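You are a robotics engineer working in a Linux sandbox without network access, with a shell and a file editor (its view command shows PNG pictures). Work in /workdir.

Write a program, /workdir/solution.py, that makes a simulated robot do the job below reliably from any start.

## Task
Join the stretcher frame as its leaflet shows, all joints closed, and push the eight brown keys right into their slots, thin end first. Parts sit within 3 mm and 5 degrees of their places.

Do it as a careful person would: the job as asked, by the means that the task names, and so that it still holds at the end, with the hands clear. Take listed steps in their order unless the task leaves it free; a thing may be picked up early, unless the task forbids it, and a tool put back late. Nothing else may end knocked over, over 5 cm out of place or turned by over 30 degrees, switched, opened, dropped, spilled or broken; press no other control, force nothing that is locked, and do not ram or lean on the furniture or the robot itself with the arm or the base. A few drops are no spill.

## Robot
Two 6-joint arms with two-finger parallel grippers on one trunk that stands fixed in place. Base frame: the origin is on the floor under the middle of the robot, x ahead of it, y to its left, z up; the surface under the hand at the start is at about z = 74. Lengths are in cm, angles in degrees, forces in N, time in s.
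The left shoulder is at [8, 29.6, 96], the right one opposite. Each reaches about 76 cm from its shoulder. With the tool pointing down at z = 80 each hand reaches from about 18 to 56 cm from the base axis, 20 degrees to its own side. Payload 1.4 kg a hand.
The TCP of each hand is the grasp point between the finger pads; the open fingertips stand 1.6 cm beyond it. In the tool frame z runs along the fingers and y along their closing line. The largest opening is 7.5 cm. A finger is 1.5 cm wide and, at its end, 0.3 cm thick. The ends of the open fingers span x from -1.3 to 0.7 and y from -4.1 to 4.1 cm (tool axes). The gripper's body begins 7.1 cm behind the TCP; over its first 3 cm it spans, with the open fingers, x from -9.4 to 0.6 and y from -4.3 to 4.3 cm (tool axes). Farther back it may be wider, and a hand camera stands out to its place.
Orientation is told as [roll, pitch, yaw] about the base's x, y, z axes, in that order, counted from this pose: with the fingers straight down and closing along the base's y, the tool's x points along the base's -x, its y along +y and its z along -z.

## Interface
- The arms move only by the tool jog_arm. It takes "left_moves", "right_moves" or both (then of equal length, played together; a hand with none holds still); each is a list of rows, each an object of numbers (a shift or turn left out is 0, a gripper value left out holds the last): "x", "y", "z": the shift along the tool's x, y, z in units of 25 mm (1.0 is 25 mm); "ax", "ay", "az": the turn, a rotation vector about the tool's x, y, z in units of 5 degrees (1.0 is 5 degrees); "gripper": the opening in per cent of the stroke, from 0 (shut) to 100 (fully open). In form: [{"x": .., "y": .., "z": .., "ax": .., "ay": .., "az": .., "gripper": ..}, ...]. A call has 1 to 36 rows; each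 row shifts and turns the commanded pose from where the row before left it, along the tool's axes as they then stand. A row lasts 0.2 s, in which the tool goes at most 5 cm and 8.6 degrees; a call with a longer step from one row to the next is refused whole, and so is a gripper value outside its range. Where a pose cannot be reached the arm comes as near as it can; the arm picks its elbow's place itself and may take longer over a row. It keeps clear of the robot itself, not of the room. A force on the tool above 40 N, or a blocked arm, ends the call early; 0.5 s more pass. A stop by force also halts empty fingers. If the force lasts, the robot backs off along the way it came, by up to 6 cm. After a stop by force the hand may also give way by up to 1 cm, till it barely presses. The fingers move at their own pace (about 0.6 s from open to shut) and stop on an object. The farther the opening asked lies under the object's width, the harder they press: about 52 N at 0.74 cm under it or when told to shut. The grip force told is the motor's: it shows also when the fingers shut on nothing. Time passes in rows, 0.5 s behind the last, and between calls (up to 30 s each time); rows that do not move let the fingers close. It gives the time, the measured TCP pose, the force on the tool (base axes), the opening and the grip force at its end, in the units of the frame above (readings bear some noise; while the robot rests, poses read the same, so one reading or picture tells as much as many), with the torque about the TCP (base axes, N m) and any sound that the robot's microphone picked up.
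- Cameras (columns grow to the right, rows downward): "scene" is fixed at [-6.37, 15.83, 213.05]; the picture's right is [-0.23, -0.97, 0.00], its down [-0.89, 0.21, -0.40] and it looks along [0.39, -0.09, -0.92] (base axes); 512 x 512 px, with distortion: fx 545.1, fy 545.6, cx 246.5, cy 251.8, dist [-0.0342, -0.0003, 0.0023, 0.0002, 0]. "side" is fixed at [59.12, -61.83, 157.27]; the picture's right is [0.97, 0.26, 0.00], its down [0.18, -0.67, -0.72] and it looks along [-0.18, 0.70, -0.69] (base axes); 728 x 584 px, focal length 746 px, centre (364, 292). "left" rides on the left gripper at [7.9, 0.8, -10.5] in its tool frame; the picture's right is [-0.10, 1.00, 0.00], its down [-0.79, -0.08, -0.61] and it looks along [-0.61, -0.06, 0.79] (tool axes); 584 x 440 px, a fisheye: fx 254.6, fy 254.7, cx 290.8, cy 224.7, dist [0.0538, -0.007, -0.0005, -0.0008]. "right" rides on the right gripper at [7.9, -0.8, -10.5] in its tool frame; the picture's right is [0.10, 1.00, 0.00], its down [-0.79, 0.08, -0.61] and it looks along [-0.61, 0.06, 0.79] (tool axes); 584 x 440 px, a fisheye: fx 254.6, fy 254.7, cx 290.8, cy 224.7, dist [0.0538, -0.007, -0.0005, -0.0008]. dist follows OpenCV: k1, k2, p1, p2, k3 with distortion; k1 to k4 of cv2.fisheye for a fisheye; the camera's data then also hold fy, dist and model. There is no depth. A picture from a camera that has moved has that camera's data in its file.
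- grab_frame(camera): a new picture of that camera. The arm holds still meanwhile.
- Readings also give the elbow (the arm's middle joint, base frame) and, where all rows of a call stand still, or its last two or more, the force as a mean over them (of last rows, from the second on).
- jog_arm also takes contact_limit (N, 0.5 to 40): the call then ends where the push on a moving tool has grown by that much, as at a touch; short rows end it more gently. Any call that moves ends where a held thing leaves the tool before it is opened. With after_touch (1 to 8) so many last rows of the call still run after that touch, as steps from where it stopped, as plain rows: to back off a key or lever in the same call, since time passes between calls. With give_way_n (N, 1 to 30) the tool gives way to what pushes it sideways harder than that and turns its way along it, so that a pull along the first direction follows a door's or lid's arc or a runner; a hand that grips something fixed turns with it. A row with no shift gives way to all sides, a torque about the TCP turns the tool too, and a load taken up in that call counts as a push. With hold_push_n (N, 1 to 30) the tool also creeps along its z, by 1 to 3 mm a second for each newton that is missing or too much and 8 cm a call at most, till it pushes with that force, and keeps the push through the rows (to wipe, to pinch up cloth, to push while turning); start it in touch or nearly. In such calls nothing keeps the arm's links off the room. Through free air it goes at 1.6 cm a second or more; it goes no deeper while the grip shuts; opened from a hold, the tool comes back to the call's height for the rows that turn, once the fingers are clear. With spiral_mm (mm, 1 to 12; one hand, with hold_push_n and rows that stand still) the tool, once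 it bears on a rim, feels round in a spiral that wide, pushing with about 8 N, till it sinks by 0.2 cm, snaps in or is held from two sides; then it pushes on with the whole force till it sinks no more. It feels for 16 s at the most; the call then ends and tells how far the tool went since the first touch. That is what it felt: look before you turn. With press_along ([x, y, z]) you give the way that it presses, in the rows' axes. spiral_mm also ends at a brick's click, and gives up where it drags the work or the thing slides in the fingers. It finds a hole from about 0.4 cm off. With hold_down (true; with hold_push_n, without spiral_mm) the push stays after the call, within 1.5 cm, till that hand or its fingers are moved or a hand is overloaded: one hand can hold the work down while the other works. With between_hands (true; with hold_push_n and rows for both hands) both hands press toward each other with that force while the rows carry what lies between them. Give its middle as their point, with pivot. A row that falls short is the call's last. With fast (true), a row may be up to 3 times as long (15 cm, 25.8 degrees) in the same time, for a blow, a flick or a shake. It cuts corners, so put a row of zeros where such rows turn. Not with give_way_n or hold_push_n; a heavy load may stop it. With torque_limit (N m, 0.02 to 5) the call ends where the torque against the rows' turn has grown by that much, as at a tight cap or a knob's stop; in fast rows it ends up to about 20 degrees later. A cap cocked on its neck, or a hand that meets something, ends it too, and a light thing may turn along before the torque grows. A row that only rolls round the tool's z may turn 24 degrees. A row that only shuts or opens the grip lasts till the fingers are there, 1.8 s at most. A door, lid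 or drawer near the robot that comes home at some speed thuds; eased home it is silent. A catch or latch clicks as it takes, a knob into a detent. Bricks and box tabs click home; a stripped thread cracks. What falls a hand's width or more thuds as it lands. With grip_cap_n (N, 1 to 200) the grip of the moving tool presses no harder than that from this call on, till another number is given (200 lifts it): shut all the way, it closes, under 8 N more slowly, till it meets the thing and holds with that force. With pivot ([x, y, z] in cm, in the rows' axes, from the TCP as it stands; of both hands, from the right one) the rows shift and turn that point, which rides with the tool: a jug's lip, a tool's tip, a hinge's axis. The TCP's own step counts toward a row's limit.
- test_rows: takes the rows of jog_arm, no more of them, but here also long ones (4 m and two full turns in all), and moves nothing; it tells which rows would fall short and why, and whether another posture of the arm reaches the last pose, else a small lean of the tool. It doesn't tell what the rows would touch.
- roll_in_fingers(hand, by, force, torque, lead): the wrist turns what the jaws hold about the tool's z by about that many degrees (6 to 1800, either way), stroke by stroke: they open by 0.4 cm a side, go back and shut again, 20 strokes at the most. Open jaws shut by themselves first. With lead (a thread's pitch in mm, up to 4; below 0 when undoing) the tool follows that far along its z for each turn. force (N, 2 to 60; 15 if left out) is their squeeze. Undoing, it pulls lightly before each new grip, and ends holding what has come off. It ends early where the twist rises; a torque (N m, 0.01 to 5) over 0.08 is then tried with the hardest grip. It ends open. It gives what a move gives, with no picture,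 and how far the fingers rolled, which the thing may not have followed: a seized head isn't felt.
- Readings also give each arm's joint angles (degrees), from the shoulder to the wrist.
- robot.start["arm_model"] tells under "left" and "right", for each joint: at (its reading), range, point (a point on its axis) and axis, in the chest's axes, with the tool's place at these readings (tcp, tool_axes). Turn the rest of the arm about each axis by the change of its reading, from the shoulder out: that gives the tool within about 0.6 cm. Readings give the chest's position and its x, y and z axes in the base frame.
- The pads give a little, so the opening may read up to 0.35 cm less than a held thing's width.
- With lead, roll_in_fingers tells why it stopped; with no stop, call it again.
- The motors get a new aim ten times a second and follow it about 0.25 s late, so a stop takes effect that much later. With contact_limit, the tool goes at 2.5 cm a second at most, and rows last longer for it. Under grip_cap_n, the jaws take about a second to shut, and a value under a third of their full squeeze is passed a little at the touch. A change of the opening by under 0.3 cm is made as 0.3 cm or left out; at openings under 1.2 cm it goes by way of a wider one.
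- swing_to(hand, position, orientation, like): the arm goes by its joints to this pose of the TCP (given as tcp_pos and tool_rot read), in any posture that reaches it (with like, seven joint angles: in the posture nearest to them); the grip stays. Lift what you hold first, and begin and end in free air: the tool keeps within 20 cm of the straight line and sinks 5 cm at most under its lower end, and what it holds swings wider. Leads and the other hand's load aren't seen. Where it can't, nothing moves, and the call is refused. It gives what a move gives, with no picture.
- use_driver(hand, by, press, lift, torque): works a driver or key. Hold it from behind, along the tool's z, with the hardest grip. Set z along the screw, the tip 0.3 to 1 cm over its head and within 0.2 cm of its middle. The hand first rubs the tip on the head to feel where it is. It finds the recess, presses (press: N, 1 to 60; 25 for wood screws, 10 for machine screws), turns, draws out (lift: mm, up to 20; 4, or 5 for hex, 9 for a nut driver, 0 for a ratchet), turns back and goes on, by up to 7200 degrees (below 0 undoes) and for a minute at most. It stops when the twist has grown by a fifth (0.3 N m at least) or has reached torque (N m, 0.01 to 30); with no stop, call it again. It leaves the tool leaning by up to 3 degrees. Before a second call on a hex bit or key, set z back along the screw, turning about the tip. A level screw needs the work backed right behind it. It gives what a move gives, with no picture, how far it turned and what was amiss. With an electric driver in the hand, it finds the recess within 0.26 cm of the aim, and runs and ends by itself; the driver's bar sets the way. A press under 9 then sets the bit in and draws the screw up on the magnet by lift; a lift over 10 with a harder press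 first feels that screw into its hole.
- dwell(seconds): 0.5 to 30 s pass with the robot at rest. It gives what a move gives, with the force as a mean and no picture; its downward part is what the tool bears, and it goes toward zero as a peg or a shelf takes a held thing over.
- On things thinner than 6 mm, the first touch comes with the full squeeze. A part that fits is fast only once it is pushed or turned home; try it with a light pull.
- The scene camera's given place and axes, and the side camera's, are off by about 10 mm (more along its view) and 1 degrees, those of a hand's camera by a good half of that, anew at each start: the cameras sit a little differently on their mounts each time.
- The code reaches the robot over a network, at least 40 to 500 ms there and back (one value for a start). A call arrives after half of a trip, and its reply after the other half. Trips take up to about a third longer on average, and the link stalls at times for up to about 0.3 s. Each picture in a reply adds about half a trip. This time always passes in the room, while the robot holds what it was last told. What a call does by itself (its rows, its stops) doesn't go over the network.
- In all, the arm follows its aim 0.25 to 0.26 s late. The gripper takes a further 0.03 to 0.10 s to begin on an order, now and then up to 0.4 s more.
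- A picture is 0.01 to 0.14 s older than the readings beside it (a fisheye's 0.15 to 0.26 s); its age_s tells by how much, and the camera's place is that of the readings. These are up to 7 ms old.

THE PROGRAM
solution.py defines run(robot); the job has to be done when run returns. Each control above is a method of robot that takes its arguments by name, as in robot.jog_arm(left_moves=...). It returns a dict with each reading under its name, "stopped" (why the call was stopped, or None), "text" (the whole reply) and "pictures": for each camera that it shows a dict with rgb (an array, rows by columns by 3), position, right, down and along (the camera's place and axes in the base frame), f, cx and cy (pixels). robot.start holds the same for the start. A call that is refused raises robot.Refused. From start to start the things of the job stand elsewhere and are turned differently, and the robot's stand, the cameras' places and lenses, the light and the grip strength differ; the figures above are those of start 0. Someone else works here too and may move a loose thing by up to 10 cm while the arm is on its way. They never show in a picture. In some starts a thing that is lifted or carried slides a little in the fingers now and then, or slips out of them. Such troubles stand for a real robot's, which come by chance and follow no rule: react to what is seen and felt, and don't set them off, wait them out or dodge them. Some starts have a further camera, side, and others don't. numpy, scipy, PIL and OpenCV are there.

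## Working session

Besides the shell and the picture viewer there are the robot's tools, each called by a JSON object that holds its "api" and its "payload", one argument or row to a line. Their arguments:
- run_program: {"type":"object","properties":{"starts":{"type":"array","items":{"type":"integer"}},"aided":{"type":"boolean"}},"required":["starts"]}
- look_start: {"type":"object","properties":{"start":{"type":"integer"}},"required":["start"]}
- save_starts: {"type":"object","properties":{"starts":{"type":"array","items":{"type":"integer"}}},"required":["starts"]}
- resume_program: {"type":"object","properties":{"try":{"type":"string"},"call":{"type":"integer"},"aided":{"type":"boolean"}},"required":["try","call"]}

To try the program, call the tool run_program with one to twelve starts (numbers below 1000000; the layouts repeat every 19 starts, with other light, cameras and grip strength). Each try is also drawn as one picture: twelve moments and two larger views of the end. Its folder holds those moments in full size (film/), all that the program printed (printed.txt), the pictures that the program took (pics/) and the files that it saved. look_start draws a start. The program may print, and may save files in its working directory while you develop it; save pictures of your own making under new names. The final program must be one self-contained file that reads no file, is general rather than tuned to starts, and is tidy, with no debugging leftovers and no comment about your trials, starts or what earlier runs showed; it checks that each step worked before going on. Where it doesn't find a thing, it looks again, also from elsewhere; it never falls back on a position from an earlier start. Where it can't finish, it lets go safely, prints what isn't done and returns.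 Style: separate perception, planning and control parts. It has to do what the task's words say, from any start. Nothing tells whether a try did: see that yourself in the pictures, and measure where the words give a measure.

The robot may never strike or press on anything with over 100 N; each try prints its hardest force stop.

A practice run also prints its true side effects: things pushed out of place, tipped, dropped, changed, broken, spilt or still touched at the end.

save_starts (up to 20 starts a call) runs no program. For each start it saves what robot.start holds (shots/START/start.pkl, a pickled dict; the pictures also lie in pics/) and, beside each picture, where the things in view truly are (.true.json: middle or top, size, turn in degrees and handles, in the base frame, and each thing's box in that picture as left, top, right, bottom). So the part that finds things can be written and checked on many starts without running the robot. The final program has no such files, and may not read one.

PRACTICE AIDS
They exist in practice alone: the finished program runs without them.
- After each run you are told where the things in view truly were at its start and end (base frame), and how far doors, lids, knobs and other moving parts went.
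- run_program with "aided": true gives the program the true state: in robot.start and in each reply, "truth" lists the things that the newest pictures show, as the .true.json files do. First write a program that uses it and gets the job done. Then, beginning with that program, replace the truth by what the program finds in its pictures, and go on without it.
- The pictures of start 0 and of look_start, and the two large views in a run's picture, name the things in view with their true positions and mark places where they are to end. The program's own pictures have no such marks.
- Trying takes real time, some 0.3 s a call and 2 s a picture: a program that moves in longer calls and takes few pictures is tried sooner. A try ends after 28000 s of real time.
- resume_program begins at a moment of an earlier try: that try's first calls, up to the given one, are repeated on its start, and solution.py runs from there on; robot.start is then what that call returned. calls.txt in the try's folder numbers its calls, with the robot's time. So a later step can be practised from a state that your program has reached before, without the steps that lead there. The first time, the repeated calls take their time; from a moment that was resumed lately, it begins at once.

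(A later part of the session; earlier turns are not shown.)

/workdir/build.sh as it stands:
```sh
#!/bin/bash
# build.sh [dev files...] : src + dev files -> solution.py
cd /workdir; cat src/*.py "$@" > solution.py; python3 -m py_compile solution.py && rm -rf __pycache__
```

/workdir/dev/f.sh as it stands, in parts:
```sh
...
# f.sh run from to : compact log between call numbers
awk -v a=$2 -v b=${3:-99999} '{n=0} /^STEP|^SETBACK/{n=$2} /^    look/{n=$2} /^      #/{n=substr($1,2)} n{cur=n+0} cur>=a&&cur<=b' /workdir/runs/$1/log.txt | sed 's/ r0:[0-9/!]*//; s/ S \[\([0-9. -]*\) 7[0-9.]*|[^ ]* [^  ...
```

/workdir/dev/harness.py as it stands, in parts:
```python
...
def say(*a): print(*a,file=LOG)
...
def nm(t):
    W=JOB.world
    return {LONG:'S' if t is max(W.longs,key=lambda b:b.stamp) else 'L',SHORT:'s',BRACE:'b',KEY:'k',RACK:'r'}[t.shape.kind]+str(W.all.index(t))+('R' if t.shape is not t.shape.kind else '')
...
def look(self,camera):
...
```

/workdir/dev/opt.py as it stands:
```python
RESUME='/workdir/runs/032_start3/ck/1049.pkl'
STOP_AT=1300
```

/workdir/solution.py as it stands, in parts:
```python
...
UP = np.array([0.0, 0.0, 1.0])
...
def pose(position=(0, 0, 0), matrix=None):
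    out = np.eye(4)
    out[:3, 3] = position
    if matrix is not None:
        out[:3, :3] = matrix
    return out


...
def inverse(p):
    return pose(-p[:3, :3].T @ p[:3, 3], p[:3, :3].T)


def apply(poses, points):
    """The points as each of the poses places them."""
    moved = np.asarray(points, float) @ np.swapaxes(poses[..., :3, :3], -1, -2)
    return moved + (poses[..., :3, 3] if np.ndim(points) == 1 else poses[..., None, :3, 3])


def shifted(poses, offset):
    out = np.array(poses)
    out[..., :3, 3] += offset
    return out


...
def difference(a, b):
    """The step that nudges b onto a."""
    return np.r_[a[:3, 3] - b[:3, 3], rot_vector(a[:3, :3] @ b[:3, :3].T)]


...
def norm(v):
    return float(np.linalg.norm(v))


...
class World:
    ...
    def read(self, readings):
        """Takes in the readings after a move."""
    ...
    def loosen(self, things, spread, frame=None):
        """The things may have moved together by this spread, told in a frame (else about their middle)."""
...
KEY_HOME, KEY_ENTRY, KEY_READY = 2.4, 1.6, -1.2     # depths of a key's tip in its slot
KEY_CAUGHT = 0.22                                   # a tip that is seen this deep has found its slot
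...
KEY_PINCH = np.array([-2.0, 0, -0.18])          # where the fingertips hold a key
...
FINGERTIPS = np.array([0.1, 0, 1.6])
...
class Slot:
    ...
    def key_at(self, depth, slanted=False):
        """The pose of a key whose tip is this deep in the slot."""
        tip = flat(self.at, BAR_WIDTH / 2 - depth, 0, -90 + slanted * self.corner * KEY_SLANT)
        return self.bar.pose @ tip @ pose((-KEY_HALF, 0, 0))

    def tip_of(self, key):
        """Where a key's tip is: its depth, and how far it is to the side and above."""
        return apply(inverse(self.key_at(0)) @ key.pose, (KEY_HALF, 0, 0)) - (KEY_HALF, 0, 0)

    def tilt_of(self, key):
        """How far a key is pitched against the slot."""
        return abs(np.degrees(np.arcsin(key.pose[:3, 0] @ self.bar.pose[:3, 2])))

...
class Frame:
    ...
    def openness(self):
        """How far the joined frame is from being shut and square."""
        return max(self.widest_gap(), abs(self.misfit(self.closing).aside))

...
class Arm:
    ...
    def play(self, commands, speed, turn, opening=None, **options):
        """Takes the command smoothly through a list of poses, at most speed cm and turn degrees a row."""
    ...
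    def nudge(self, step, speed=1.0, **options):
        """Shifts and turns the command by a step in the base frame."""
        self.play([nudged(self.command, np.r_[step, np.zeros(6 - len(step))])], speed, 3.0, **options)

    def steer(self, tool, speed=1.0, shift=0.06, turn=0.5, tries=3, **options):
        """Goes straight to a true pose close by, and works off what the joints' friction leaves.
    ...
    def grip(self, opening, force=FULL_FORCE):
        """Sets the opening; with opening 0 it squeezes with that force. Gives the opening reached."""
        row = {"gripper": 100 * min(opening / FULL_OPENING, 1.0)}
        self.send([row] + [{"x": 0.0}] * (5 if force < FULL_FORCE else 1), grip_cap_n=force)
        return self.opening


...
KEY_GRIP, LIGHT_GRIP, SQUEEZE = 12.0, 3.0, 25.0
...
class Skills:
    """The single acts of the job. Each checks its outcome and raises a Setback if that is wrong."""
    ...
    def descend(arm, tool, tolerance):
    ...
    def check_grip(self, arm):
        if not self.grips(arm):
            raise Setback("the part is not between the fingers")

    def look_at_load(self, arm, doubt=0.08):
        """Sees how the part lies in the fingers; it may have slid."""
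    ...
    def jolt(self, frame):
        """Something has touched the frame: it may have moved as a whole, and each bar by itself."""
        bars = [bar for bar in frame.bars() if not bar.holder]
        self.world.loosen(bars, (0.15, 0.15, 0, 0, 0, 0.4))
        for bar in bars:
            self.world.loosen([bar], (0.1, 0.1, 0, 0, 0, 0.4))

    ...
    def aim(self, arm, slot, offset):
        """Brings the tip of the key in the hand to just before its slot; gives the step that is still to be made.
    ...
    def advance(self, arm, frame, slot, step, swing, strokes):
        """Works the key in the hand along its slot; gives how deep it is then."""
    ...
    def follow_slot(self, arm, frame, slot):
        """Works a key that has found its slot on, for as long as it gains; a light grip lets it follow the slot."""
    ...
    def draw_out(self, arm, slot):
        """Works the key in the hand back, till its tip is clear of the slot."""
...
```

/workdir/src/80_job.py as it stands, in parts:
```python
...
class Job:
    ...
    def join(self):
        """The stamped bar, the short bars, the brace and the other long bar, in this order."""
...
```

```bash
cd /workdir && rm -rf runs/031_* runs/033_* && cat > dev/exp.py <<'EOF'
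_enter=Skills.enter
RNG=np.random.default_rng(int(time.time()*1000)%100000)
MODES=dict(L=(3.0,.32,6,0),F=(12.0,.32,6,0),G=(25.0,.45,6,0),X=(12.0,.38,12,.45))
DONE=set()
def tr_rel(key,slot):
    try:
        T=SPY.truth
        k=min([x for x in T if 'canvas key' in x['name']],key=lambda x:norm(x['centre']-key.pose[:3,3]))
        b=min([x for x in T if 'stretcher bar' in x['name']],key=lambda x:norm(x['centre']-slot.bar.pose[:3,3]))
        return f"TK {k['centre']} {k['yaw']} TB {b['centre']} {b['yaw']}"
    except Exception as e: return repr(e)
def enter(self,arm,frame,slot):
    key=arm.load;tag=(nm(slot.bar),slot.at)
    if slot.tip_of(key)[0]<0 and tag not in DONE and (slot.corner or slot.at>0):
        DONE.add(tag)
        ready=slot.key_at(KEY_READY,True)
        arm.steer(shifted(ready,(key.pose[2,3]-ready[2,3])*UP)@inverse(key.grip),shift=0.15,turn=1,tries=2)
        self.descend(arm,ready@inverse(key.grip),0.15)
        for mode in list(RNG.permutation(list(MODES)))+list(RNG.permutation(list(MODES))):
            force,swing,strokes,lat=MODES[mode]
            arm.grip(0,force);self.look_at_load(arm)
            if norm(apply(inverse(key.grip),FINGERTIPS)-KEY_PINCH)>0.55 or slot.tilt_of(key)>4.5: say('XSTOP shifted');break
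            off=(RNG.uniform(-.28,.28),0.05+RNG.uniform(-.35,.35))
            step=self.aim(arm,slot,off);pre=slot.tip_of(key);p0=key.pose.copy();g0=key.grip.copy();t0=tr_rel(key,slot)
            arm.nudge(step,0.2)
            way,side=slot.key_at(0)[:3,0],slot.key_at(0)[:3,1]
            if not lat: self.advance(arm,frame,slot,way,swing,strokes)
            else:
                ks=np.arange(1,strokes+2);sw=np.r_[[swing*(-1)**k for k in reversed(range(strokes))],0]
                ahead=np.interp(ks,(0,3,strokes+1),(0,.55,1.0));la=lat*np.interp(ks,(0,3,5,9,11,strokes+1),(0,0,1,-1,0,0))
                arm.play([shifted(arm.command,a*way+s*UP+l*side) for a,s,l in zip(ahead,sw,la)],0.2,3.0)
                self.jolt(frame);self.world.loosen([slot.bar],(0,0.2,0,0,0,0.6),slot.bar.pose)
                self.world.loosen([key],(0.05,0.02,0.05,0.5,2,0.5),arm.tool);self.eyes.look(arm.name);self.check_grip(arm)
            post=slot.tip_of(key);dg=difference(key.grip,g0);t1=tr_rel(key,slot);end=post
            if post[0]>KEY_CAUGHT and RNG.random()<0.35:
                arm.grip(0,LIGHT_GRIP);self.follow_slot(arm,frame,slot);end=slot.tip_of(key)
            say('TRIAL',json.dumps(dict(mode=str(mode),arm=arm.name,slot=tag,corner=float(slot.corner),off=list(map(float,off)),pre=pre.round(2).tolist(),post=post.round(2).tolist(),end=end.round(2).tolist(),follow=end is not post,
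                dg=dg.round(2).tolist(),tilt=round(float(slot.tilt_of(key)),1),open=round(float(frame.openness()),2),t0=t0,t1=t1,n=SPY.n,w=arm.opening,way=way.round(3).tolist())))
            arm.grip(0,LIGHT_GRIP) if end[0]>KEY_CAUGHT and force>3 and end is post else None
            self.draw_out(arm,slot)
            if frame.openness()>1.0: say('XSTOP open');break
    return _enter(self,arm,frame,slot)
Skills.enter=enter
EOF
echo "STOP_AT=2500" > dev/opt.py && ./build.sh dev/harness.py dev/opt.py dev/exp.py; python3 -c "import ast;ast.parse(open('solution.py').read())"
```

```text
(no output)
```

{"api": "run_program", "payload": {
  "starts": [18,3,10,9,0,13,16,11,1,6],
  "aided": true
}}

```text
start 18: the program ran to its end; ended at 2821 s after 2510 calls; force stops 0; side effects: none; picture: runs/034_start18/film.png
truly, at the start (base frame, cm): stamped stretcher bar middle [63.5, -4.3, 75.7], turned -92.0 degrees; long stretcher bar middle [35.0, -2.9, 75.7], turned 90.0 degrees; short stretcher bar middle [49.5, 15.1, 75.7], turned -83.0 degrees; short stretcher bar middle [56.2, 28.8, 75.7], turned 161.0 degrees; cross brace middle [52.3, -0.8, 75.7], turned -39.0 degrees; canvas key middle [41.3, -29.8, 75.9], turned 178.0 degrees; canvas key middle [41.0, -37.8, 75.9], turned 178.0 degrees; canvas key middle [46.5, -30.0, 75.9], turned 178.0 degrees; canvas key middle [46.2, -38.0, 75.9], turned 178.0 degrees; canvas key middle [51.7, -30.1, 75.9], turned 178.0 degrees; canvas key middle [51.4, -38.1, 75.9], turned 178.0 degrees; canvas key middle [56.9, -30.3, 75.9], turned 178.0 degrees; canvas key middle [56.6, -38.3, 75.9], turned 178.0 degrees; key rest middle [48.9, -34.5, 74.8], turned -92.0 degrees; green small tube middle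 [54.4, -55.4, 75.4], turned -90.0 degrees; dipper cup middle [39.0, 41.5, 75.7], turned 90.0 degrees
truly, at the end (base frame, cm): stamped stretcher bar middle [60.3, -2.2, 75.7], turned -84.0 degrees; long stretcher bar middle [34.0, -2.1, 75.7], turned 90.0 degrees; short stretcher bar middle [50.1, 15.1, 75.7], turned -84.0 degrees; short stretcher bar middle [53.8, -21.3, 75.7], turned 95.0 degrees; cross brace middle [51.6, -3.1, 75.7], turned 96.0 degrees; canvas key middle [41.3, -29.8, 75.9], turned 178.0 degrees; canvas key middle [41.0, -37.8, 75.9], turned 178.0 degrees; canvas key middle [46.5, -30.0, 75.9], turned 178.0 degrees; canvas key middle [46.2, -38.0, 75.9], turned 178.0 degrees; canvas key middle [51.7, -30.1, 75.9], turned 178.0 degrees; canvas key middle [51.4, -38.1, 75.9], turned 178.0 degrees; canvas key middle [56.9, -30.3, 75.9], turned 178.0 degrees; canvas key middle [56.6, -38.3, 75.9], turned 178.0 degrees; head rail middle [39.0, 53.5, 74.6], turned -90.0 degrees; dipper cup middle [39.0, 41.5, 75.7], turned 90.0 degrees; star knob middle [46.5, 50.0, 74.7], turned 90.0 degrees
Stopped: dev stop
Not done: the frame is not joined, and the keys are not in.

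start 3: the program ran to its end; ended at 1562 s after 870 calls; force stops 0; side effects: none; picture: runs/034_start3/film.png
truly, at the start (base frame, cm): stamped stretcher bar middle [54.6, 14.2, 75.7], turned -89.0 degrees; long stretcher bar middle [25.6, 5.6, 75.7], turned 88.0 degrees; short stretcher bar middle [39.2, 13.3, 75.7], turned 83.0 degrees; short stretcher bar middle [34.6, 39.1, 75.7], turned -111.0 degrees; cross brace middle [55.2, 39.6, 75.7], turned -93.0 degrees; canvas key middle [36.1, -10.6, 75.9], turned 177.0 degrees; canvas key middle [35.7, -18.6, 75.9], turned 177.0 degrees; canvas key middle [41.3, -10.9, 75.9], turned 177.0 degrees; canvas key middle [40.9, -18.9, 75.9], turned 177.0 degrees; canvas key middle [46.5, -11.2, 75.9], turned 177.0 degrees; canvas key middle [46.1, -19.2, 75.9], turned 177.0 degrees; canvas key middle [51.7, -11.5, 75.9], turned 177.0 degrees; canvas key middle [51.3, -19.5, 75.9], turned 177.0 degrees; paint box middle [43.8, -47.0, 75.3], turned -90.0 degrees; green small tube middle [44.4, -40.4, 75.4], turned -90.0 degrees; yellow small tube middle [44.4, -53.6, 75.4], turned 90.0 degrees
truly, at the end (base frame, cm): stamped stretcher bar middle [38.6, 16.0, 76.1], turned 89.0 degrees; long stretcher bar middle [55.6, 15.8, 75.7], turned -91.0 degrees; short stretcher bar middle [47.2, 34.3, 75.7], turned -91.0 degrees; short stretcher bar middle [46.9, -2.5, 76.1], turned 89.0 degrees; cross brace middle [47.1, 15.9, 75.9], turned 89.0 degrees; canvas key middle [54.0, 29.0, 75.7], turned -91.0 degrees; canvas key middle [35.7, -18.6, 75.9], turned 177.0 degrees; canvas key middle [40.1, 2.8, 76.2], turned 89.0 degrees; canvas key middle [38.6, 7.8, 74.2], turned 151.0 degrees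; canvas key middle [40.4, 29.1, 75.8], turned 85.0 degrees; canvas key middle [46.1, -19.2, 75.9], turned 177.0 degrees; canvas key middle [53.7, 2.6, 75.7], turned -91.0 degrees; canvas key middle [51.3, -19.5, 75.9], turned 177.0 degrees; dipper cup middle [29.0, 56.5, 75.7], turned 90.0 degrees; dipper cup middle [37.0, 56.5, 75.7], turned 90.0 degrees; star knob middle [36.5, 65.0, 74.7], turned 90.0 degrees
Stopped: a part can't be found
Not done: the frame is not joined, and the keys are not in.

start 10: the program ran to its end; ended at 3162 s after 1628 calls; force stops 0; side effects: none; picture: runs/034_start10/film.png
truly, at the start (base frame, cm): stamped stretcher bar middle [65.2, -2.2, 75.7], turned -80.0 degrees; long stretcher bar middle [42.9, 13.4, 75.7], turned 79.0 degrees; short stretcher bar middle [43.2, 38.5, 75.7], turned -89.0 degrees; short stretcher bar middle [40.1, 45.8, 75.7], turned 94.0 degrees; cross brace middle [72.9, 43.8, 75.7], turned 77.0 degrees; canvas key middle [34.8, -12.1, 75.9], turned 179.0 degrees; canvas key middle [34.7, -20.1, 75.9], turned 179.0 degrees; canvas key middle [40.0, -12.2, 75.9], turned 179.0 degrees; canvas key middle [39.9, -20.2, 75.9], turned 179.0 degrees; canvas key middle [45.2, -12.2, 75.9], turned 179.0 degrees; canvas key middle [45.1, -20.2, 75.9], turned 179.0 degrees; canvas key middle [50.4, -12.3, 75.9], turned 179.0 degrees; canvas key middle [50.3, -20.3, 75.9], turned 179.0 degrees; key rest middle [42.6, -16.6, 74.8], turned -91.0 degrees; green small tube middle [49.4, -40.4, 75.4], turned -90.0 degrees; black small tube middle [54.6, -40.4, 75.4], turned -90.0 degrees
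truly, at the end (base frame, cm): stamped stretcher bar middle [50.4, 19.4, 75.7], turned -95.0 degrees; long stretcher bar middle [33.6, 20.9, 75.7], turned 85.0 degrees; short stretcher bar middle [43.6, 38.5, 75.7], turned -95.0 degrees; short stretcher bar middle [40.4, 1.9, 75.7], turned 85.0 degrees; cross brace middle [42.0, 20.2, 75.7], turned 85.0 degrees; canvas key middle [34.3, 7.6, 75.7], turned 86.0 degrees; canvas key middle [41.6, 34.5, 74.2], turned -7.0 degrees; canvas key middle [47.5, 6.4, 75.7], turned -96.0 degrees; canvas key middle [37.4, 3.8, 75.7], turned 174.0 degrees; canvas key middle [49.7, 32.8, 75.7], turned -96.0 degrees; canvas key middle [43.7, 3.4, 75.7], turned 177.0 degrees; canvas key middle [36.5, 33.9, 75.7], turned 85.0 degrees; canvas key middle [46.6, 36.6, 75.7], turned -5.0 degrees; dipper cup middle [34.0, 56.5, 75.7], turned 90.0 degrees; head rail middle [34.0, 68.5, 74.6], turned -90.0 degrees; dipper cup middle [42.0, 56.5, 75.7], turned 90.0 degrees
Not done: 1 of the keys are not right in.

start 9: the program ran to its end; ended at 3049 s after 1629 calls; force stops 0; side effects: none; picture: runs/034_start9/film.png
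truly, at the start (base frame, cm): stamped stretcher bar middle [64.3, 7.3, 75.7], turned 91.0 degrees; long stretcher bar middle [31.5, 17.7, 75.7], turned 93.0 degrees; short stretcher bar middle [47.3, 15.2, 75.7], turned 73.0 degrees; short stretcher bar middle [43.2, 47.9, 75.7], turned 102.0 degrees; cross brace middle [57.3, 39.1, 75.7], turned 76.0 degrees; canvas key middle [33.5, -15.4, 75.9], turned -174.0 degrees; canvas key middle [34.3, -23.3, 75.9], turned -174.0 degrees; canvas key middle [38.7, -14.8, 75.9], turned -174.0 degrees; canvas key middle [39.5, -22.8, 75.9], turned -174.0 degrees; canvas key middle [43.9, -14.3, 75.9], turned -174.0 degrees; canvas key middle [44.7, -22.3, 75.9], turned -174.0 degrees; canvas key middle [49.0, -13.8, 75.9], turned -174.0 degrees; canvas key middle [49.9, -21.7, 75.9], turned -174.0 degrees; key rest middle [41.7, -19.0, 74.8], turned -84.0 degrees; green small tube middle [49.4, -40.4, 75.4], turned -90.0 degrees; black small tube middle [54.6, -40.4, 75.4], turned -90.0 degrees
truly, at the end (base frame, cm): stamped stretcher bar middle [51.2, 24.7, 75.7], turned -90.0 degrees; long stretcher bar middle [34.3, 24.8, 75.7], turned 90.0 degrees; short stretcher bar middle [42.7, 6.3, 75.7], turned 90.0 degrees; short stretcher bar middle [43.0, 43.1, 75.7], turned -90.0 degrees; cross brace middle [42.8, 24.7, 75.7], turned -90.0 degrees; canvas key middle [36.2, 37.9, 75.7], turned 89.0 degrees; canvas key middle [46.1, 41.4, 75.7], turned -2.0 degrees; canvas key middle [36.0, 11.6, 75.7], turned 93.0 degrees; canvas key middle [39.8, 41.4, 75.7], turned 1.0 degrees; canvas key middle [49.3, 11.5, 75.7], turned -90.0 degrees; canvas key middle [39.5, 8.1, 75.7], turned 178.0 degrees; canvas key middle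 [49.5, 37.9, 75.7], turned -91.0 degrees; canvas key middle [45.9, 8.0, 75.7], turned -179.0 degrees; dipper cup middle [34.0, 56.5, 75.7], turned 90.0 degrees; dipper cup middle [42.0, 56.5, 75.7], turned 90.0 degrees; head rail middle [34.0, 68.5, 74.6], turned -90.0 degrees

start 0: the program ran to its end; ended at 1556 s after 836 calls; force stops 0; side effects: none; picture: runs/034_start0/film.png
truly, at the start (base frame, cm): stamped stretcher bar middle [63.6, 36.6, 75.7], turned -105.0 degrees; long stretcher bar middle [31.4, 15.6, 75.7], turned 93.0 degrees; short stretcher bar middle [50.4, 9.7, 75.7], turned 176.0 degrees; short stretcher bar middle [48.7, 46.9, 75.7], turned -33.0 degrees; cross brace middle [45.0, 23.0, 75.7], turned 84.0 degrees; canvas key middle [39.1, -7.5, 75.9], turned -177.0 degrees; canvas key middle [39.5, -15.5, 75.9], turned -177.0 degrees; canvas key middle [44.3, -7.2, 75.9], turned -177.0 degrees; canvas key middle [44.7, -15.2, 75.9], turned -177.0 degrees; canvas key middle [49.5, -7.0, 75.9], turned -177.0 degrees; canvas key middle [49.9, -14.9, 75.9], turned -177.0 degrees; canvas key middle [54.6, -6.7, 75.9], turned -177.0 degrees; canvas key middle [55.0, -14.7, 75.9], turned -177.0 degrees; paint box middle [48.8, -42.0, 75.3], turned -90.0 degrees; green small tube middle [49.4, -35.4, 75.4], turned -90.0 degrees; yellow small tube middle [49.4, -48.6, 75.4], turned 90.0 degrees
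truly, at the end (base frame, cm): stamped stretcher bar middle [50.1, 23.8, 75.7], turned -105.0 degrees; long stretcher bar middle [33.0, 28.6, 75.7], turned 74.0 degrees; short stretcher bar middle [37.0, 8.4, 75.7], turned 75.0 degrees; short stretcher bar middle [46.6, 43.9, 75.7], turned -106.0 degrees; cross brace middle [41.9, 26.1, 75.7], turned 74.0 degrees; canvas key middle [31.4, 15.3, 75.6], turned 79.0 degrees; canvas key middle [39.5, -15.5, 75.9], turned -177.0 degrees; canvas key middle [44.3, -7.2, 75.9], turned -177.0 degrees; canvas key middle [44.7, -15.2, 75.9], turned -177.0 degrees; canvas key middle [44.7, 11.6, 75.7], turned -105.0 degrees; canvas key middle [49.9, -14.9, 75.9], turned -177.0 degrees; canvas key middle [51.8, 37.0, 75.7], turned -104.0 degrees; canvas key middle [55.0, -14.7, 75.9], turned -177.0 degrees; dipper cup middle [34.0, 61.5, 75.7], turned 90.0 degrees; dipper cup middle [42.0, 61.5, 75.7], turned 90.0 degrees; head rail middle [34.0, 73.5, 74.6], turned -90.0 degrees
Stopped: a part can't be found
Not done: the frame is not joined, and the keys are not in.

start 13: the program ran to its end; ended at 1905 s after 1142 calls; force stops 0; side effects: none; picture: runs/034_start13/film.png
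truly, at the start (base frame, cm): stamped stretcher bar middle [67.3, -15.2, 75.7], turned 90.0 degrees; long stretcher bar middle [35.2, -0.3, 75.7], turned 90.0 degrees; short stretcher bar middle [50.1, 33.5, 75.7], turned -10.0 degrees; short stretcher bar middle [45.3, -0.6, 75.7], turned 30.0 degrees; cross brace middle [63.2, 32.3, 75.7], turned 8.0 degrees; canvas key middle [44.4, -23.0, 75.9], turned 176.0 degrees; canvas key middle [43.9, -31.0, 75.9], turned 176.0 degrees; canvas key middle [49.6, -23.4, 75.9], turned 176.0 degrees; canvas key middle [49.1, -31.4, 75.9], turned 176.0 degrees; canvas key middle [54.8, -23.8, 75.9], turned 176.0 degrees; canvas key middle [54.2, -31.8, 75.9], turned 176.0 degrees; canvas key middle [60.0, -24.1, 75.9], turned 176.0 degrees; canvas key middle [59.4, -32.1, 75.9], turned 176.0 degrees; dipper cup middle [39.0, 46.5, 75.7], turned 90.0 degrees; dipper cup middle [47.0, 46.5, 75.7], turned 90.0 degrees; head rail middle [39.0, 58.5, 74.6], turned -90.0 degrees
truly, at the end (base frame, cm): stamped stretcher bar middle [58.0, 5.5, 75.7], turned -90.0 degrees; long stretcher bar middle [40.7, 4.9, 75.7], turned 90.0 degrees; short stretcher bar middle [49.2, 23.6, 75.7], turned -88.0 degrees; short stretcher bar middle [49.5, -13.2, 75.7], turned 92.0 degrees; cross brace middle [49.3, 5.2, 75.7], turned 92.0 degrees; canvas key middle [42.5, -8.3, 75.7], turned 91.0 degrees; canvas key middle [47.5, -9.2, 74.2], turned -161.0 degrees; canvas key middle [56.2, 18.7, 75.7], turned -89.0 degrees; canvas key middle [52.6, -11.4, 75.7], turned -178.0 degrees; canvas key middle [56.4, -7.7, 75.7], turned -91.0 degrees; canvas key middle [54.2, -31.8, 75.9], turned 176.0 degrees; canvas key middle [42.4, 18.1, 75.7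], turned 90.0 degrees; canvas key middle [59.4, -32.1, 75.9], turned 176.0 degrees; dipper cup middle [39.0, 46.5, 75.7], turned 90.0 degrees; head rail middle [39.0, 58.5, 74.6], turned -90.0 degrees; star knob middle [46.5, 55.0, 74.7], turned 90.0 degrees
Stopped: a part can't be found
Not done: the frame is not joined, and the keys are not in.

start 16: the program ran to its end; ended at 2296 s after 1138 calls; force stops 0; side effects: none; picture: runs/034_start16/film.png
truly, at the start (base frame, cm): stamped stretcher bar middle [70.5, -4.1, 75.7], turned -92.0 degrees; long stretcher bar middle [43.0, -5.2, 75.7], turned -93.0 degrees; short stretcher bar middle [56.1, 21.3, 75.7], turned -161.0 degrees; short stretcher bar middle [54.5, -11.9, 75.7], turned -24.0 degrees; cross brace middle [71.7, 24.3, 75.7], turned -109.0 degrees; canvas key middle [43.4, -30.9, 75.9], turned 178.0 degrees; canvas key middle [43.2, -38.9, 75.9], turned 178.0 degrees; canvas key middle [48.6, -31.0, 75.9], turned 178.0 degrees; canvas key middle [48.4, -39.0, 75.9], turned 178.0 degrees; canvas key middle [53.8, -31.2, 75.9], turned 178.0 degrees; canvas key middle [53.6, -39.2, 75.9], turned 178.0 degrees; canvas key middle [59.0, -31.4, 75.9], turned 178.0 degrees; canvas key middle [58.8, -39.4, 75.9], turned 178.0 degrees; key rest middle [51.1, -35.5, 74.8], turned -92.0 degrees; green small tube middle [54.4, -55.4, 75.4], turned -90.0 degrees; black small tube middle [59.6, -55.4, 75.4], turned -90.0 degrees
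truly, at the end (base frame, cm): stamped stretcher bar middle [59.2, 0.2, 75.7], turned -89.0 degrees; long stretcher bar middle [41.5, -0.6, 75.7], turned 91.0 degrees; short stretcher bar middle [49.8, 18.2, 75.7], turned -87.0 degrees; short stretcher bar middle [50.7, -18.6, 75.7], turned 93.0 degrees; cross brace middle [50.0, -0.2, 75.7], turned -87.0 degrees; canvas key middle [43.5, -13.8, 75.7], turned 90.0 degrees; canvas key middle [47.4, -17.1, 75.7], turned 178.0 degrees; canvas key middle [57.7, -13.0, 75.7], turned -87.0 degrees; canvas key middle [48.5, -38.8, 75.9], turned 178.0 degrees; canvas key middle [57.2, 13.4, 75.7], turned -89.0 degrees; canvas key middle [53.8, -16.7, 75.7], turned -177.0 degrees; canvas key middle [43.1, 12.6, 75.7], turned 91.0 degrees; canvas key middle [58.9, -39.2, 75.9], turned 178.0 degrees; head rail middle [39.0, 53.5, 74.6], turned -90.0 degrees; dipper cup middle [39.0, 41.5, 75.7], turned 90.0 degrees; star knob middle [46.5, 50.0, 74.7], turned 90.0 degrees
Stopped: a part can't be found
Not done: the frame is not joined, and the keys are not in.

start 11: the program ran to its end; ended at 3229 s after 2111 calls; force stops 0; side effects: none; picture: runs/034_start11/film.png
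truly, at the start (base frame, cm): stamped stretcher bar middle [64.0, 10.1, 75.7], turned -79.0 degrees; long stretcher bar middle [34.3, -6.2, 75.7], turned 92.0 degrees; short stretcher bar middle [37.1, 39.2, 75.7], turned 165.0 degrees; short stretcher bar middle [49.3, 15.5, 75.7], turned 134.0 degrees; cross brace middle [58.5, 41.9, 75.7], turned 19.0 degrees; canvas key middle [43.7, -15.1, 75.9], turned 180.0 degrees; canvas key middle [43.7, -23.1, 75.9], turned -180.0 degrees; canvas key middle [48.9, -15.1, 75.9], turned 180.0 degrees; canvas key middle [48.9, -23.1, 75.9], turned -180.0 degrees; canvas key middle [54.1, -15.1, 75.9], turned 180.0 degrees; canvas key middle [54.1, -23.1, 75.9], turned -180.0 degrees; canvas key middle [59.3, -15.1, 75.9], turned 180.0 degrees; canvas key middle [59.3, -23.1, 75.9], turned -180.0 degrees; key rest middle [51.5, -19.5, 74.8], turned -90.0 degrees; green small tube middle [54.4, -40.4, 75.4], turned -90.0 degrees; black small tube middle [59.6, -40.4, 75.4], turned -90.0 degrees
truly, at the end (base frame, cm): stamped stretcher bar middle [63.5, 29.0, 75.7], turned -92.0 degrees; long stretcher bar middle [46.7, 29.4, 75.7], turned 88.0 degrees; short stretcher bar middle [55.7, 47.6, 75.7], turned -92.0 degrees; short stretcher bar middle [54.6, 10.8, 75.7], turned 88.0 degrees; cross brace middle [55.1, 29.2, 75.7], turned 88.0 degrees; canvas key middle [48.8, 42.6, 75.7], turned 88.0 degrees; canvas key middle [43.7, -23.1, 75.9], turned 180.0 degrees; canvas key middle [47.9, 16.2, 75.7], turned 89.0 degrees; canvas key middle [51.5, 12.6, 75.7], turned 178.0 degrees; canvas key middle [62.2, 42.2, 75.7], turned -90.0 degrees; canvas key middle [52.5, 46.0, 75.7], turned 0.0 degrees; canvas key middle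 [57.8, 12.5, 75.7], turned 179.0 degrees; canvas key middle [58.9, 45.8, 75.7], turned -2.0 degrees; dipper cup middle [39.0, 56.5, 75.7], turned 90.0 degrees; head rail middle [39.0, 68.5, 74.6], turned -90.0 degrees; dipper cup middle [47.0, 56.5, 75.7], turned 90.0 degrees
Not done: 1 of the keys are not right in.

start 1: the program ran to its end; ended at 2095 s after 1297 calls; force stops 0; side effects: none; picture: runs/034_start1/film.png
truly, at the start (base frame, cm): stamped stretcher bar middle [67.3, 9.3, 75.7], turned 89.0 degrees; long stretcher bar middle [45.0, 16.0, 75.7], turned 68.0 degrees; short stretcher bar middle [73.8, 50.9, 75.7], turned -7.0 degrees; short stretcher bar middle [49.1, 55.6, 75.7], turned 87.0 degrees; cross brace middle [50.2, 43.2, 75.7], turned 89.0 degrees; canvas key middle [39.6, -10.9, 75.9], turned 180.0 degrees; canvas key middle [39.6, -18.9, 75.9], turned 180.0 degrees; canvas key middle [44.8, -10.9, 75.9], turned 180.0 degrees; canvas key middle [44.8, -18.9, 75.9], turned 180.0 degrees; canvas key middle [50.0, -10.9, 75.9], turned 180.0 degrees; canvas key middle [50.0, -18.9, 75.9], turned 180.0 degrees; canvas key middle [55.2, -10.9, 75.9], turned 180.0 degrees; canvas key middle [55.2, -18.9, 75.9], turned 180.0 degrees; paint box middle [53.8, -42.0, 75.3], turned -90.0 degrees; yellow small tube middle [54.4, -48.5, 75.4], turned 90.0 degrees; green small tube middle [54.4, -35.4, 75.4], turned -90.0 degrees
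truly, at the end (base frame, cm): stamped stretcher bar middle [55.8, 24.5, 75.7], turned -90.0 degrees; long stretcher bar middle [38.9, 24.6, 75.7], turned 90.0 degrees; short stretcher bar middle [47.4, 43.0, 75.7], turned -90.0 degrees; short stretcher bar middle [47.3, 6.2, 75.7], turned 90.0 degrees; cross brace middle [47.3, 24.6, 75.7], turned 90.0 degrees; canvas key middle [40.7, 11.4, 75.7], turned 90.0 degrees; canvas key middle [44.2, 41.2, 75.7], turned 1.0 degrees; canvas key middle [54.1, 11.3, 75.7], turned -87.0 degrees; canvas key middle [44.1, 7.9, 75.7], turned 175.0 degrees; canvas key middle [54.1, 37.7, 75.7], turned -91.0 degrees; canvas key middle [50.5, 7.9, 75.7], turned -179.0 degrees; canvas key middle [40.7, 37.8, 75.7], turned 90.0 degrees; canvas key middle [50.5, 41.3, 75.7], turned 0.0 degrees; dipper cup middle [39.0, 61.5, 75.7], turned 90.0 degrees; dipper cup middle [47.0, 61.5, 75.7], turned 90.0 degrees; head rail middle [39.0, 73.5, 74.6], turned -90.0 degrees

start 6: the program ran to its end; ended at 2483 s after 1480 calls; force stops 0; side effects: none; picture: runs/034_start6/film.png
truly, at the start (base frame, cm): stamped stretcher bar middle [66.9, 24.5, 75.7], turned 98.0 degrees; long stretcher bar middle [33.9, 18.3, 75.7], turned 89.0 degrees; short stretcher bar middle [53.2, 30.2, 75.7], turned -28.0 degrees; short stretcher bar middle [37.5, 44.5, 75.7], turned 76.0 degrees; cross brace middle [45.4, 10.9, 75.7], turned -52.0 degrees; canvas key middle [35.9, -13.0, 75.9], turned -159.0 degrees; canvas key middle [38.7, -20.5, 75.9], turned -159.0 degrees; canvas key middle [40.8, -11.2, 75.9], turned -159.0 degrees; canvas key middle [43.6, -18.7, 75.9], turned -159.0 degrees; canvas key middle [45.6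, -9.4, 75.9], turned -159.0 degrees; canvas key middle [48.4, -16.8, 75.9], turned -159.0 degrees; canvas key middle [50.5, -7.5, 75.9], turned -159.0 degrees; canvas key middle [53.3, -15.0, 75.9], turned -159.0 degrees; green small tube middle [49.4, -40.4, 75.4], turned -90.0 degrees; paint box middle [48.8, -47.0, 75.3], turned -90.0 degrees; yellow small tube middle [49.4, -53.6, 75.4], turned 90.0 degrees
truly, at the end (base frame, cm): stamped stretcher bar middle [50.7, 26.4, 75.7], turned -90.0 degrees; long stretcher bar middle [33.9, 26.3, 75.7], turned 90.0 degrees; short stretcher bar middle [42.3, 44.8, 75.7], turned -90.0 degrees; short stretcher bar middle [42.3, 8.0, 75.7], turned 90.0 degrees; cross brace middle [42.3, 26.4, 75.7], turned 90.0 degrees; canvas key middle [35.6, 39.5, 75.7], turned 90.0 degrees; canvas key middle [45.5, 43.1, 75.7], turned 0.0 degrees; canvas key middle [35.7, 13.2, 75.7], turned 92.0 degrees; canvas key middle [39.1, 43.0, 75.7], turned 1.0 degrees; canvas key middle [49.0, 13.2, 75.7], turned -89.0 degrees; canvas key middle [39.1, 9.7, 75.7], turned 180.0 degrees; canvas key middle [49.0, 39.6, 75.7], turned -91.0 degrees; canvas key middle [45.9, 10.2, 76.4], turned 176.0 degrees; dipper cup middle [34.0, 56.5, 75.7], turned 90.0 degrees; head rail middle [34.0, 68.5, 74.6], turned -90.0 degrees; dipper cup middle [42.0, 56.5, 75.7], turned 90.0 degrees
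```

```bash
cd /workdir; cat > dev/tr.py <<'EOF'
import json,glob,sys,numpy as np
T=[]
for f in sorted(glob.glob(f'/workdir/runs/{sys.argv[1]}_start*/log.txt')):
    for l in open(f):
        if l.startswith('TRIAL'): d=json.loads(l[6:]);d['run']=f.split('/')[3];T.append(d)
print(len(T))
for m in sorted({t['mode'] for t in T}):
    R=[t for t in T if t['mode']==m];ok=np.array([t['post'][0]>.22 for t in R]);off=np.array([t['off'] for t in R]);c=np.array([t['corner']!=0 for t in R])
    dg=np.array([t['dg'] for t in R]);post=np.array([t['post'] for t in R])
    print(m,len(R),f'ok {ok.mean():.2f} long {ok[~c].mean():.2f} short {ok[c].mean():.2f} | depth {np.median(post[ok,0]):.2f} | grip shift {np.percentile(np.linalg.norm(dg[:,:3],axis=1),[50,90,100]).round(2)} turn {np.percentile(np.linalg.norm(dg[:,3:],axis=1),[50,90,100]).round(1)}')
    for name,v,e in(('aside',off[:,0],(-.3,-.15,0,.15,.3)),('above',off[:,1],(-.3,-.15,0,.12,.26,.4))):
        print('   ',name,' '.join(f'[{a},{b}) {ok[(v>=a)&(v<b)].sum()}/{((v>=a)&(v<b)).sum()}' for a,b in zip(e,e[1:])))
    F=[t for t in R if t['follow']];print('    follow',[t['end'][0] for t in F])
EOF
python3 dev/tr.py 034; for s in 18 3 10 9 0 13 16 11 1 6; do echo "== $s: $(grep -c XSTOP runs/034_start$s/log.txt) xstop; $(grep SETBACK runs/034_start$s/log.txt | sed 's/SETBACK [0-9]* //; s/\[.*//' | sort | uniq -c | tr '\n' ';' | tr -s ' ')"; done
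```

```text
143
F 33 ok 0.45 long 0.38 short 0.48 | depth 0.63 | grip shift [0.02 0.04 0.07] turn [0.2 0.7 1.8]
    aside [-0.3,-0.15) 3/8 [-0.15,0) 4/8 [0,0.15) 4/10 [0.15,0.3) 4/7
    above [-0.3,-0.15) 3/8 [-0.15,0) 1/5 [0,0.12) 2/3 [0.12,0.26) 4/8 [0.26,0.4) 5/9
    follow [1.38, 0.81, 1.42, 1.55, 0.74, 1.68, 1.35, 1.64, 1.56]
G 39 ok 0.72 long 0.46 short 0.85 | depth 0.52 | grip shift [0.02 0.03 0.04] turn [0.2 0.4 0.6]
    aside [-0.3,-0.15) 4/7 [-0.15,0) 6/7 [0,0.15) 12/16 [0.15,0.3) 6/9
    above [-0.3,-0.15) 3/9 [-0.15,0) 7/7 [0,0.12) 10/11 [0.12,0.26) 6/8 [0.26,0.4) 2/4
    follow [1.68, 1.79, 1.67, 1.59, 1.51, 1.68, 1.63, 1.7, 1.75, 1.43, 1.56]
L 36 ok 0.47 long 0.67 short 0.38 | depth 0.65 | grip shift [0.03 0.05 0.05] turn [0.3 0.7 1.3]
    aside [-0.3,-0.15) 2/5 [-0.15,0) 4/7 [0,0.15) 6/13 [0.15,0.3) 5/11
    above [-0.3,-0.15) 2/9 [-0.15,0) 6/7 [0,0.12) 3/6 [0.12,0.26) 3/7 [0.26,0.4) 3/7
    follow [1.75, 1.41, 1.54, 1.34]
X 35 ok 0.77 long 0.88 short 0.74 | depth 0.63 | grip shift [0.05 0.11 0.13] turn [0.7 1.3 2.4]
    aside [-0.3,-0.15) 9/9 [-0.15,0) 6/9 [0,0.15) 7/11 [0.15,0.3) 5/6
    above [-0.3,-0.15) 3/3 [-0.15,0) 3/4 [0,0.12) 9/10 [0.12,0.26) 5/8 [0.26,0.4) 7/10
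    follow [1.34, 1.49, 1.65, 1.7, 1.42, 1.48, 1.4, 1.49, 1.27, 1.82, 1.44, 1.64]
== 18: 0 xstop;  1 a tenon does not go in ; 1 the part has moved ;
== 3: 3 xstop;  1 the key has shifted in the fingers ;
== 10: 5 xstop;  1 a key does not go in ; 1 left hand out of reach, approached as far as the arm can ; 3 the part has moved ;
== 9: 5 xstop;  2 a key does not go in ; 1 the key has shifted in the fingers ;
== 0: 2 xstop;  1 stopped in row 12 (left hand): the held thing left the tool; the commanded pose is now the measured one ; 1 the fingers are blocked ; 1 the part has moved ; 1 the part has slid in the fingers ;
== 13: 4 xstop;  2 the arm would be stretched ; 1 the key has shifted in the fingers ;
== 16: 2 xstop;  1 stopped in row 8 (right hand): the held thing left the tool; the commanded pose is now the measured one ; 1 the arm would be stretched ;
== 11: 5 xstop;  11 a key does not go in ; 10 no hand reaches the place for a part ;
== 1: 6 xstop;  1 left hand out of reach, approached as far as the arm can ;
== 6: 5 xstop;  1 a key does not go in ; 1 the key has shifted in the fingers ;
```

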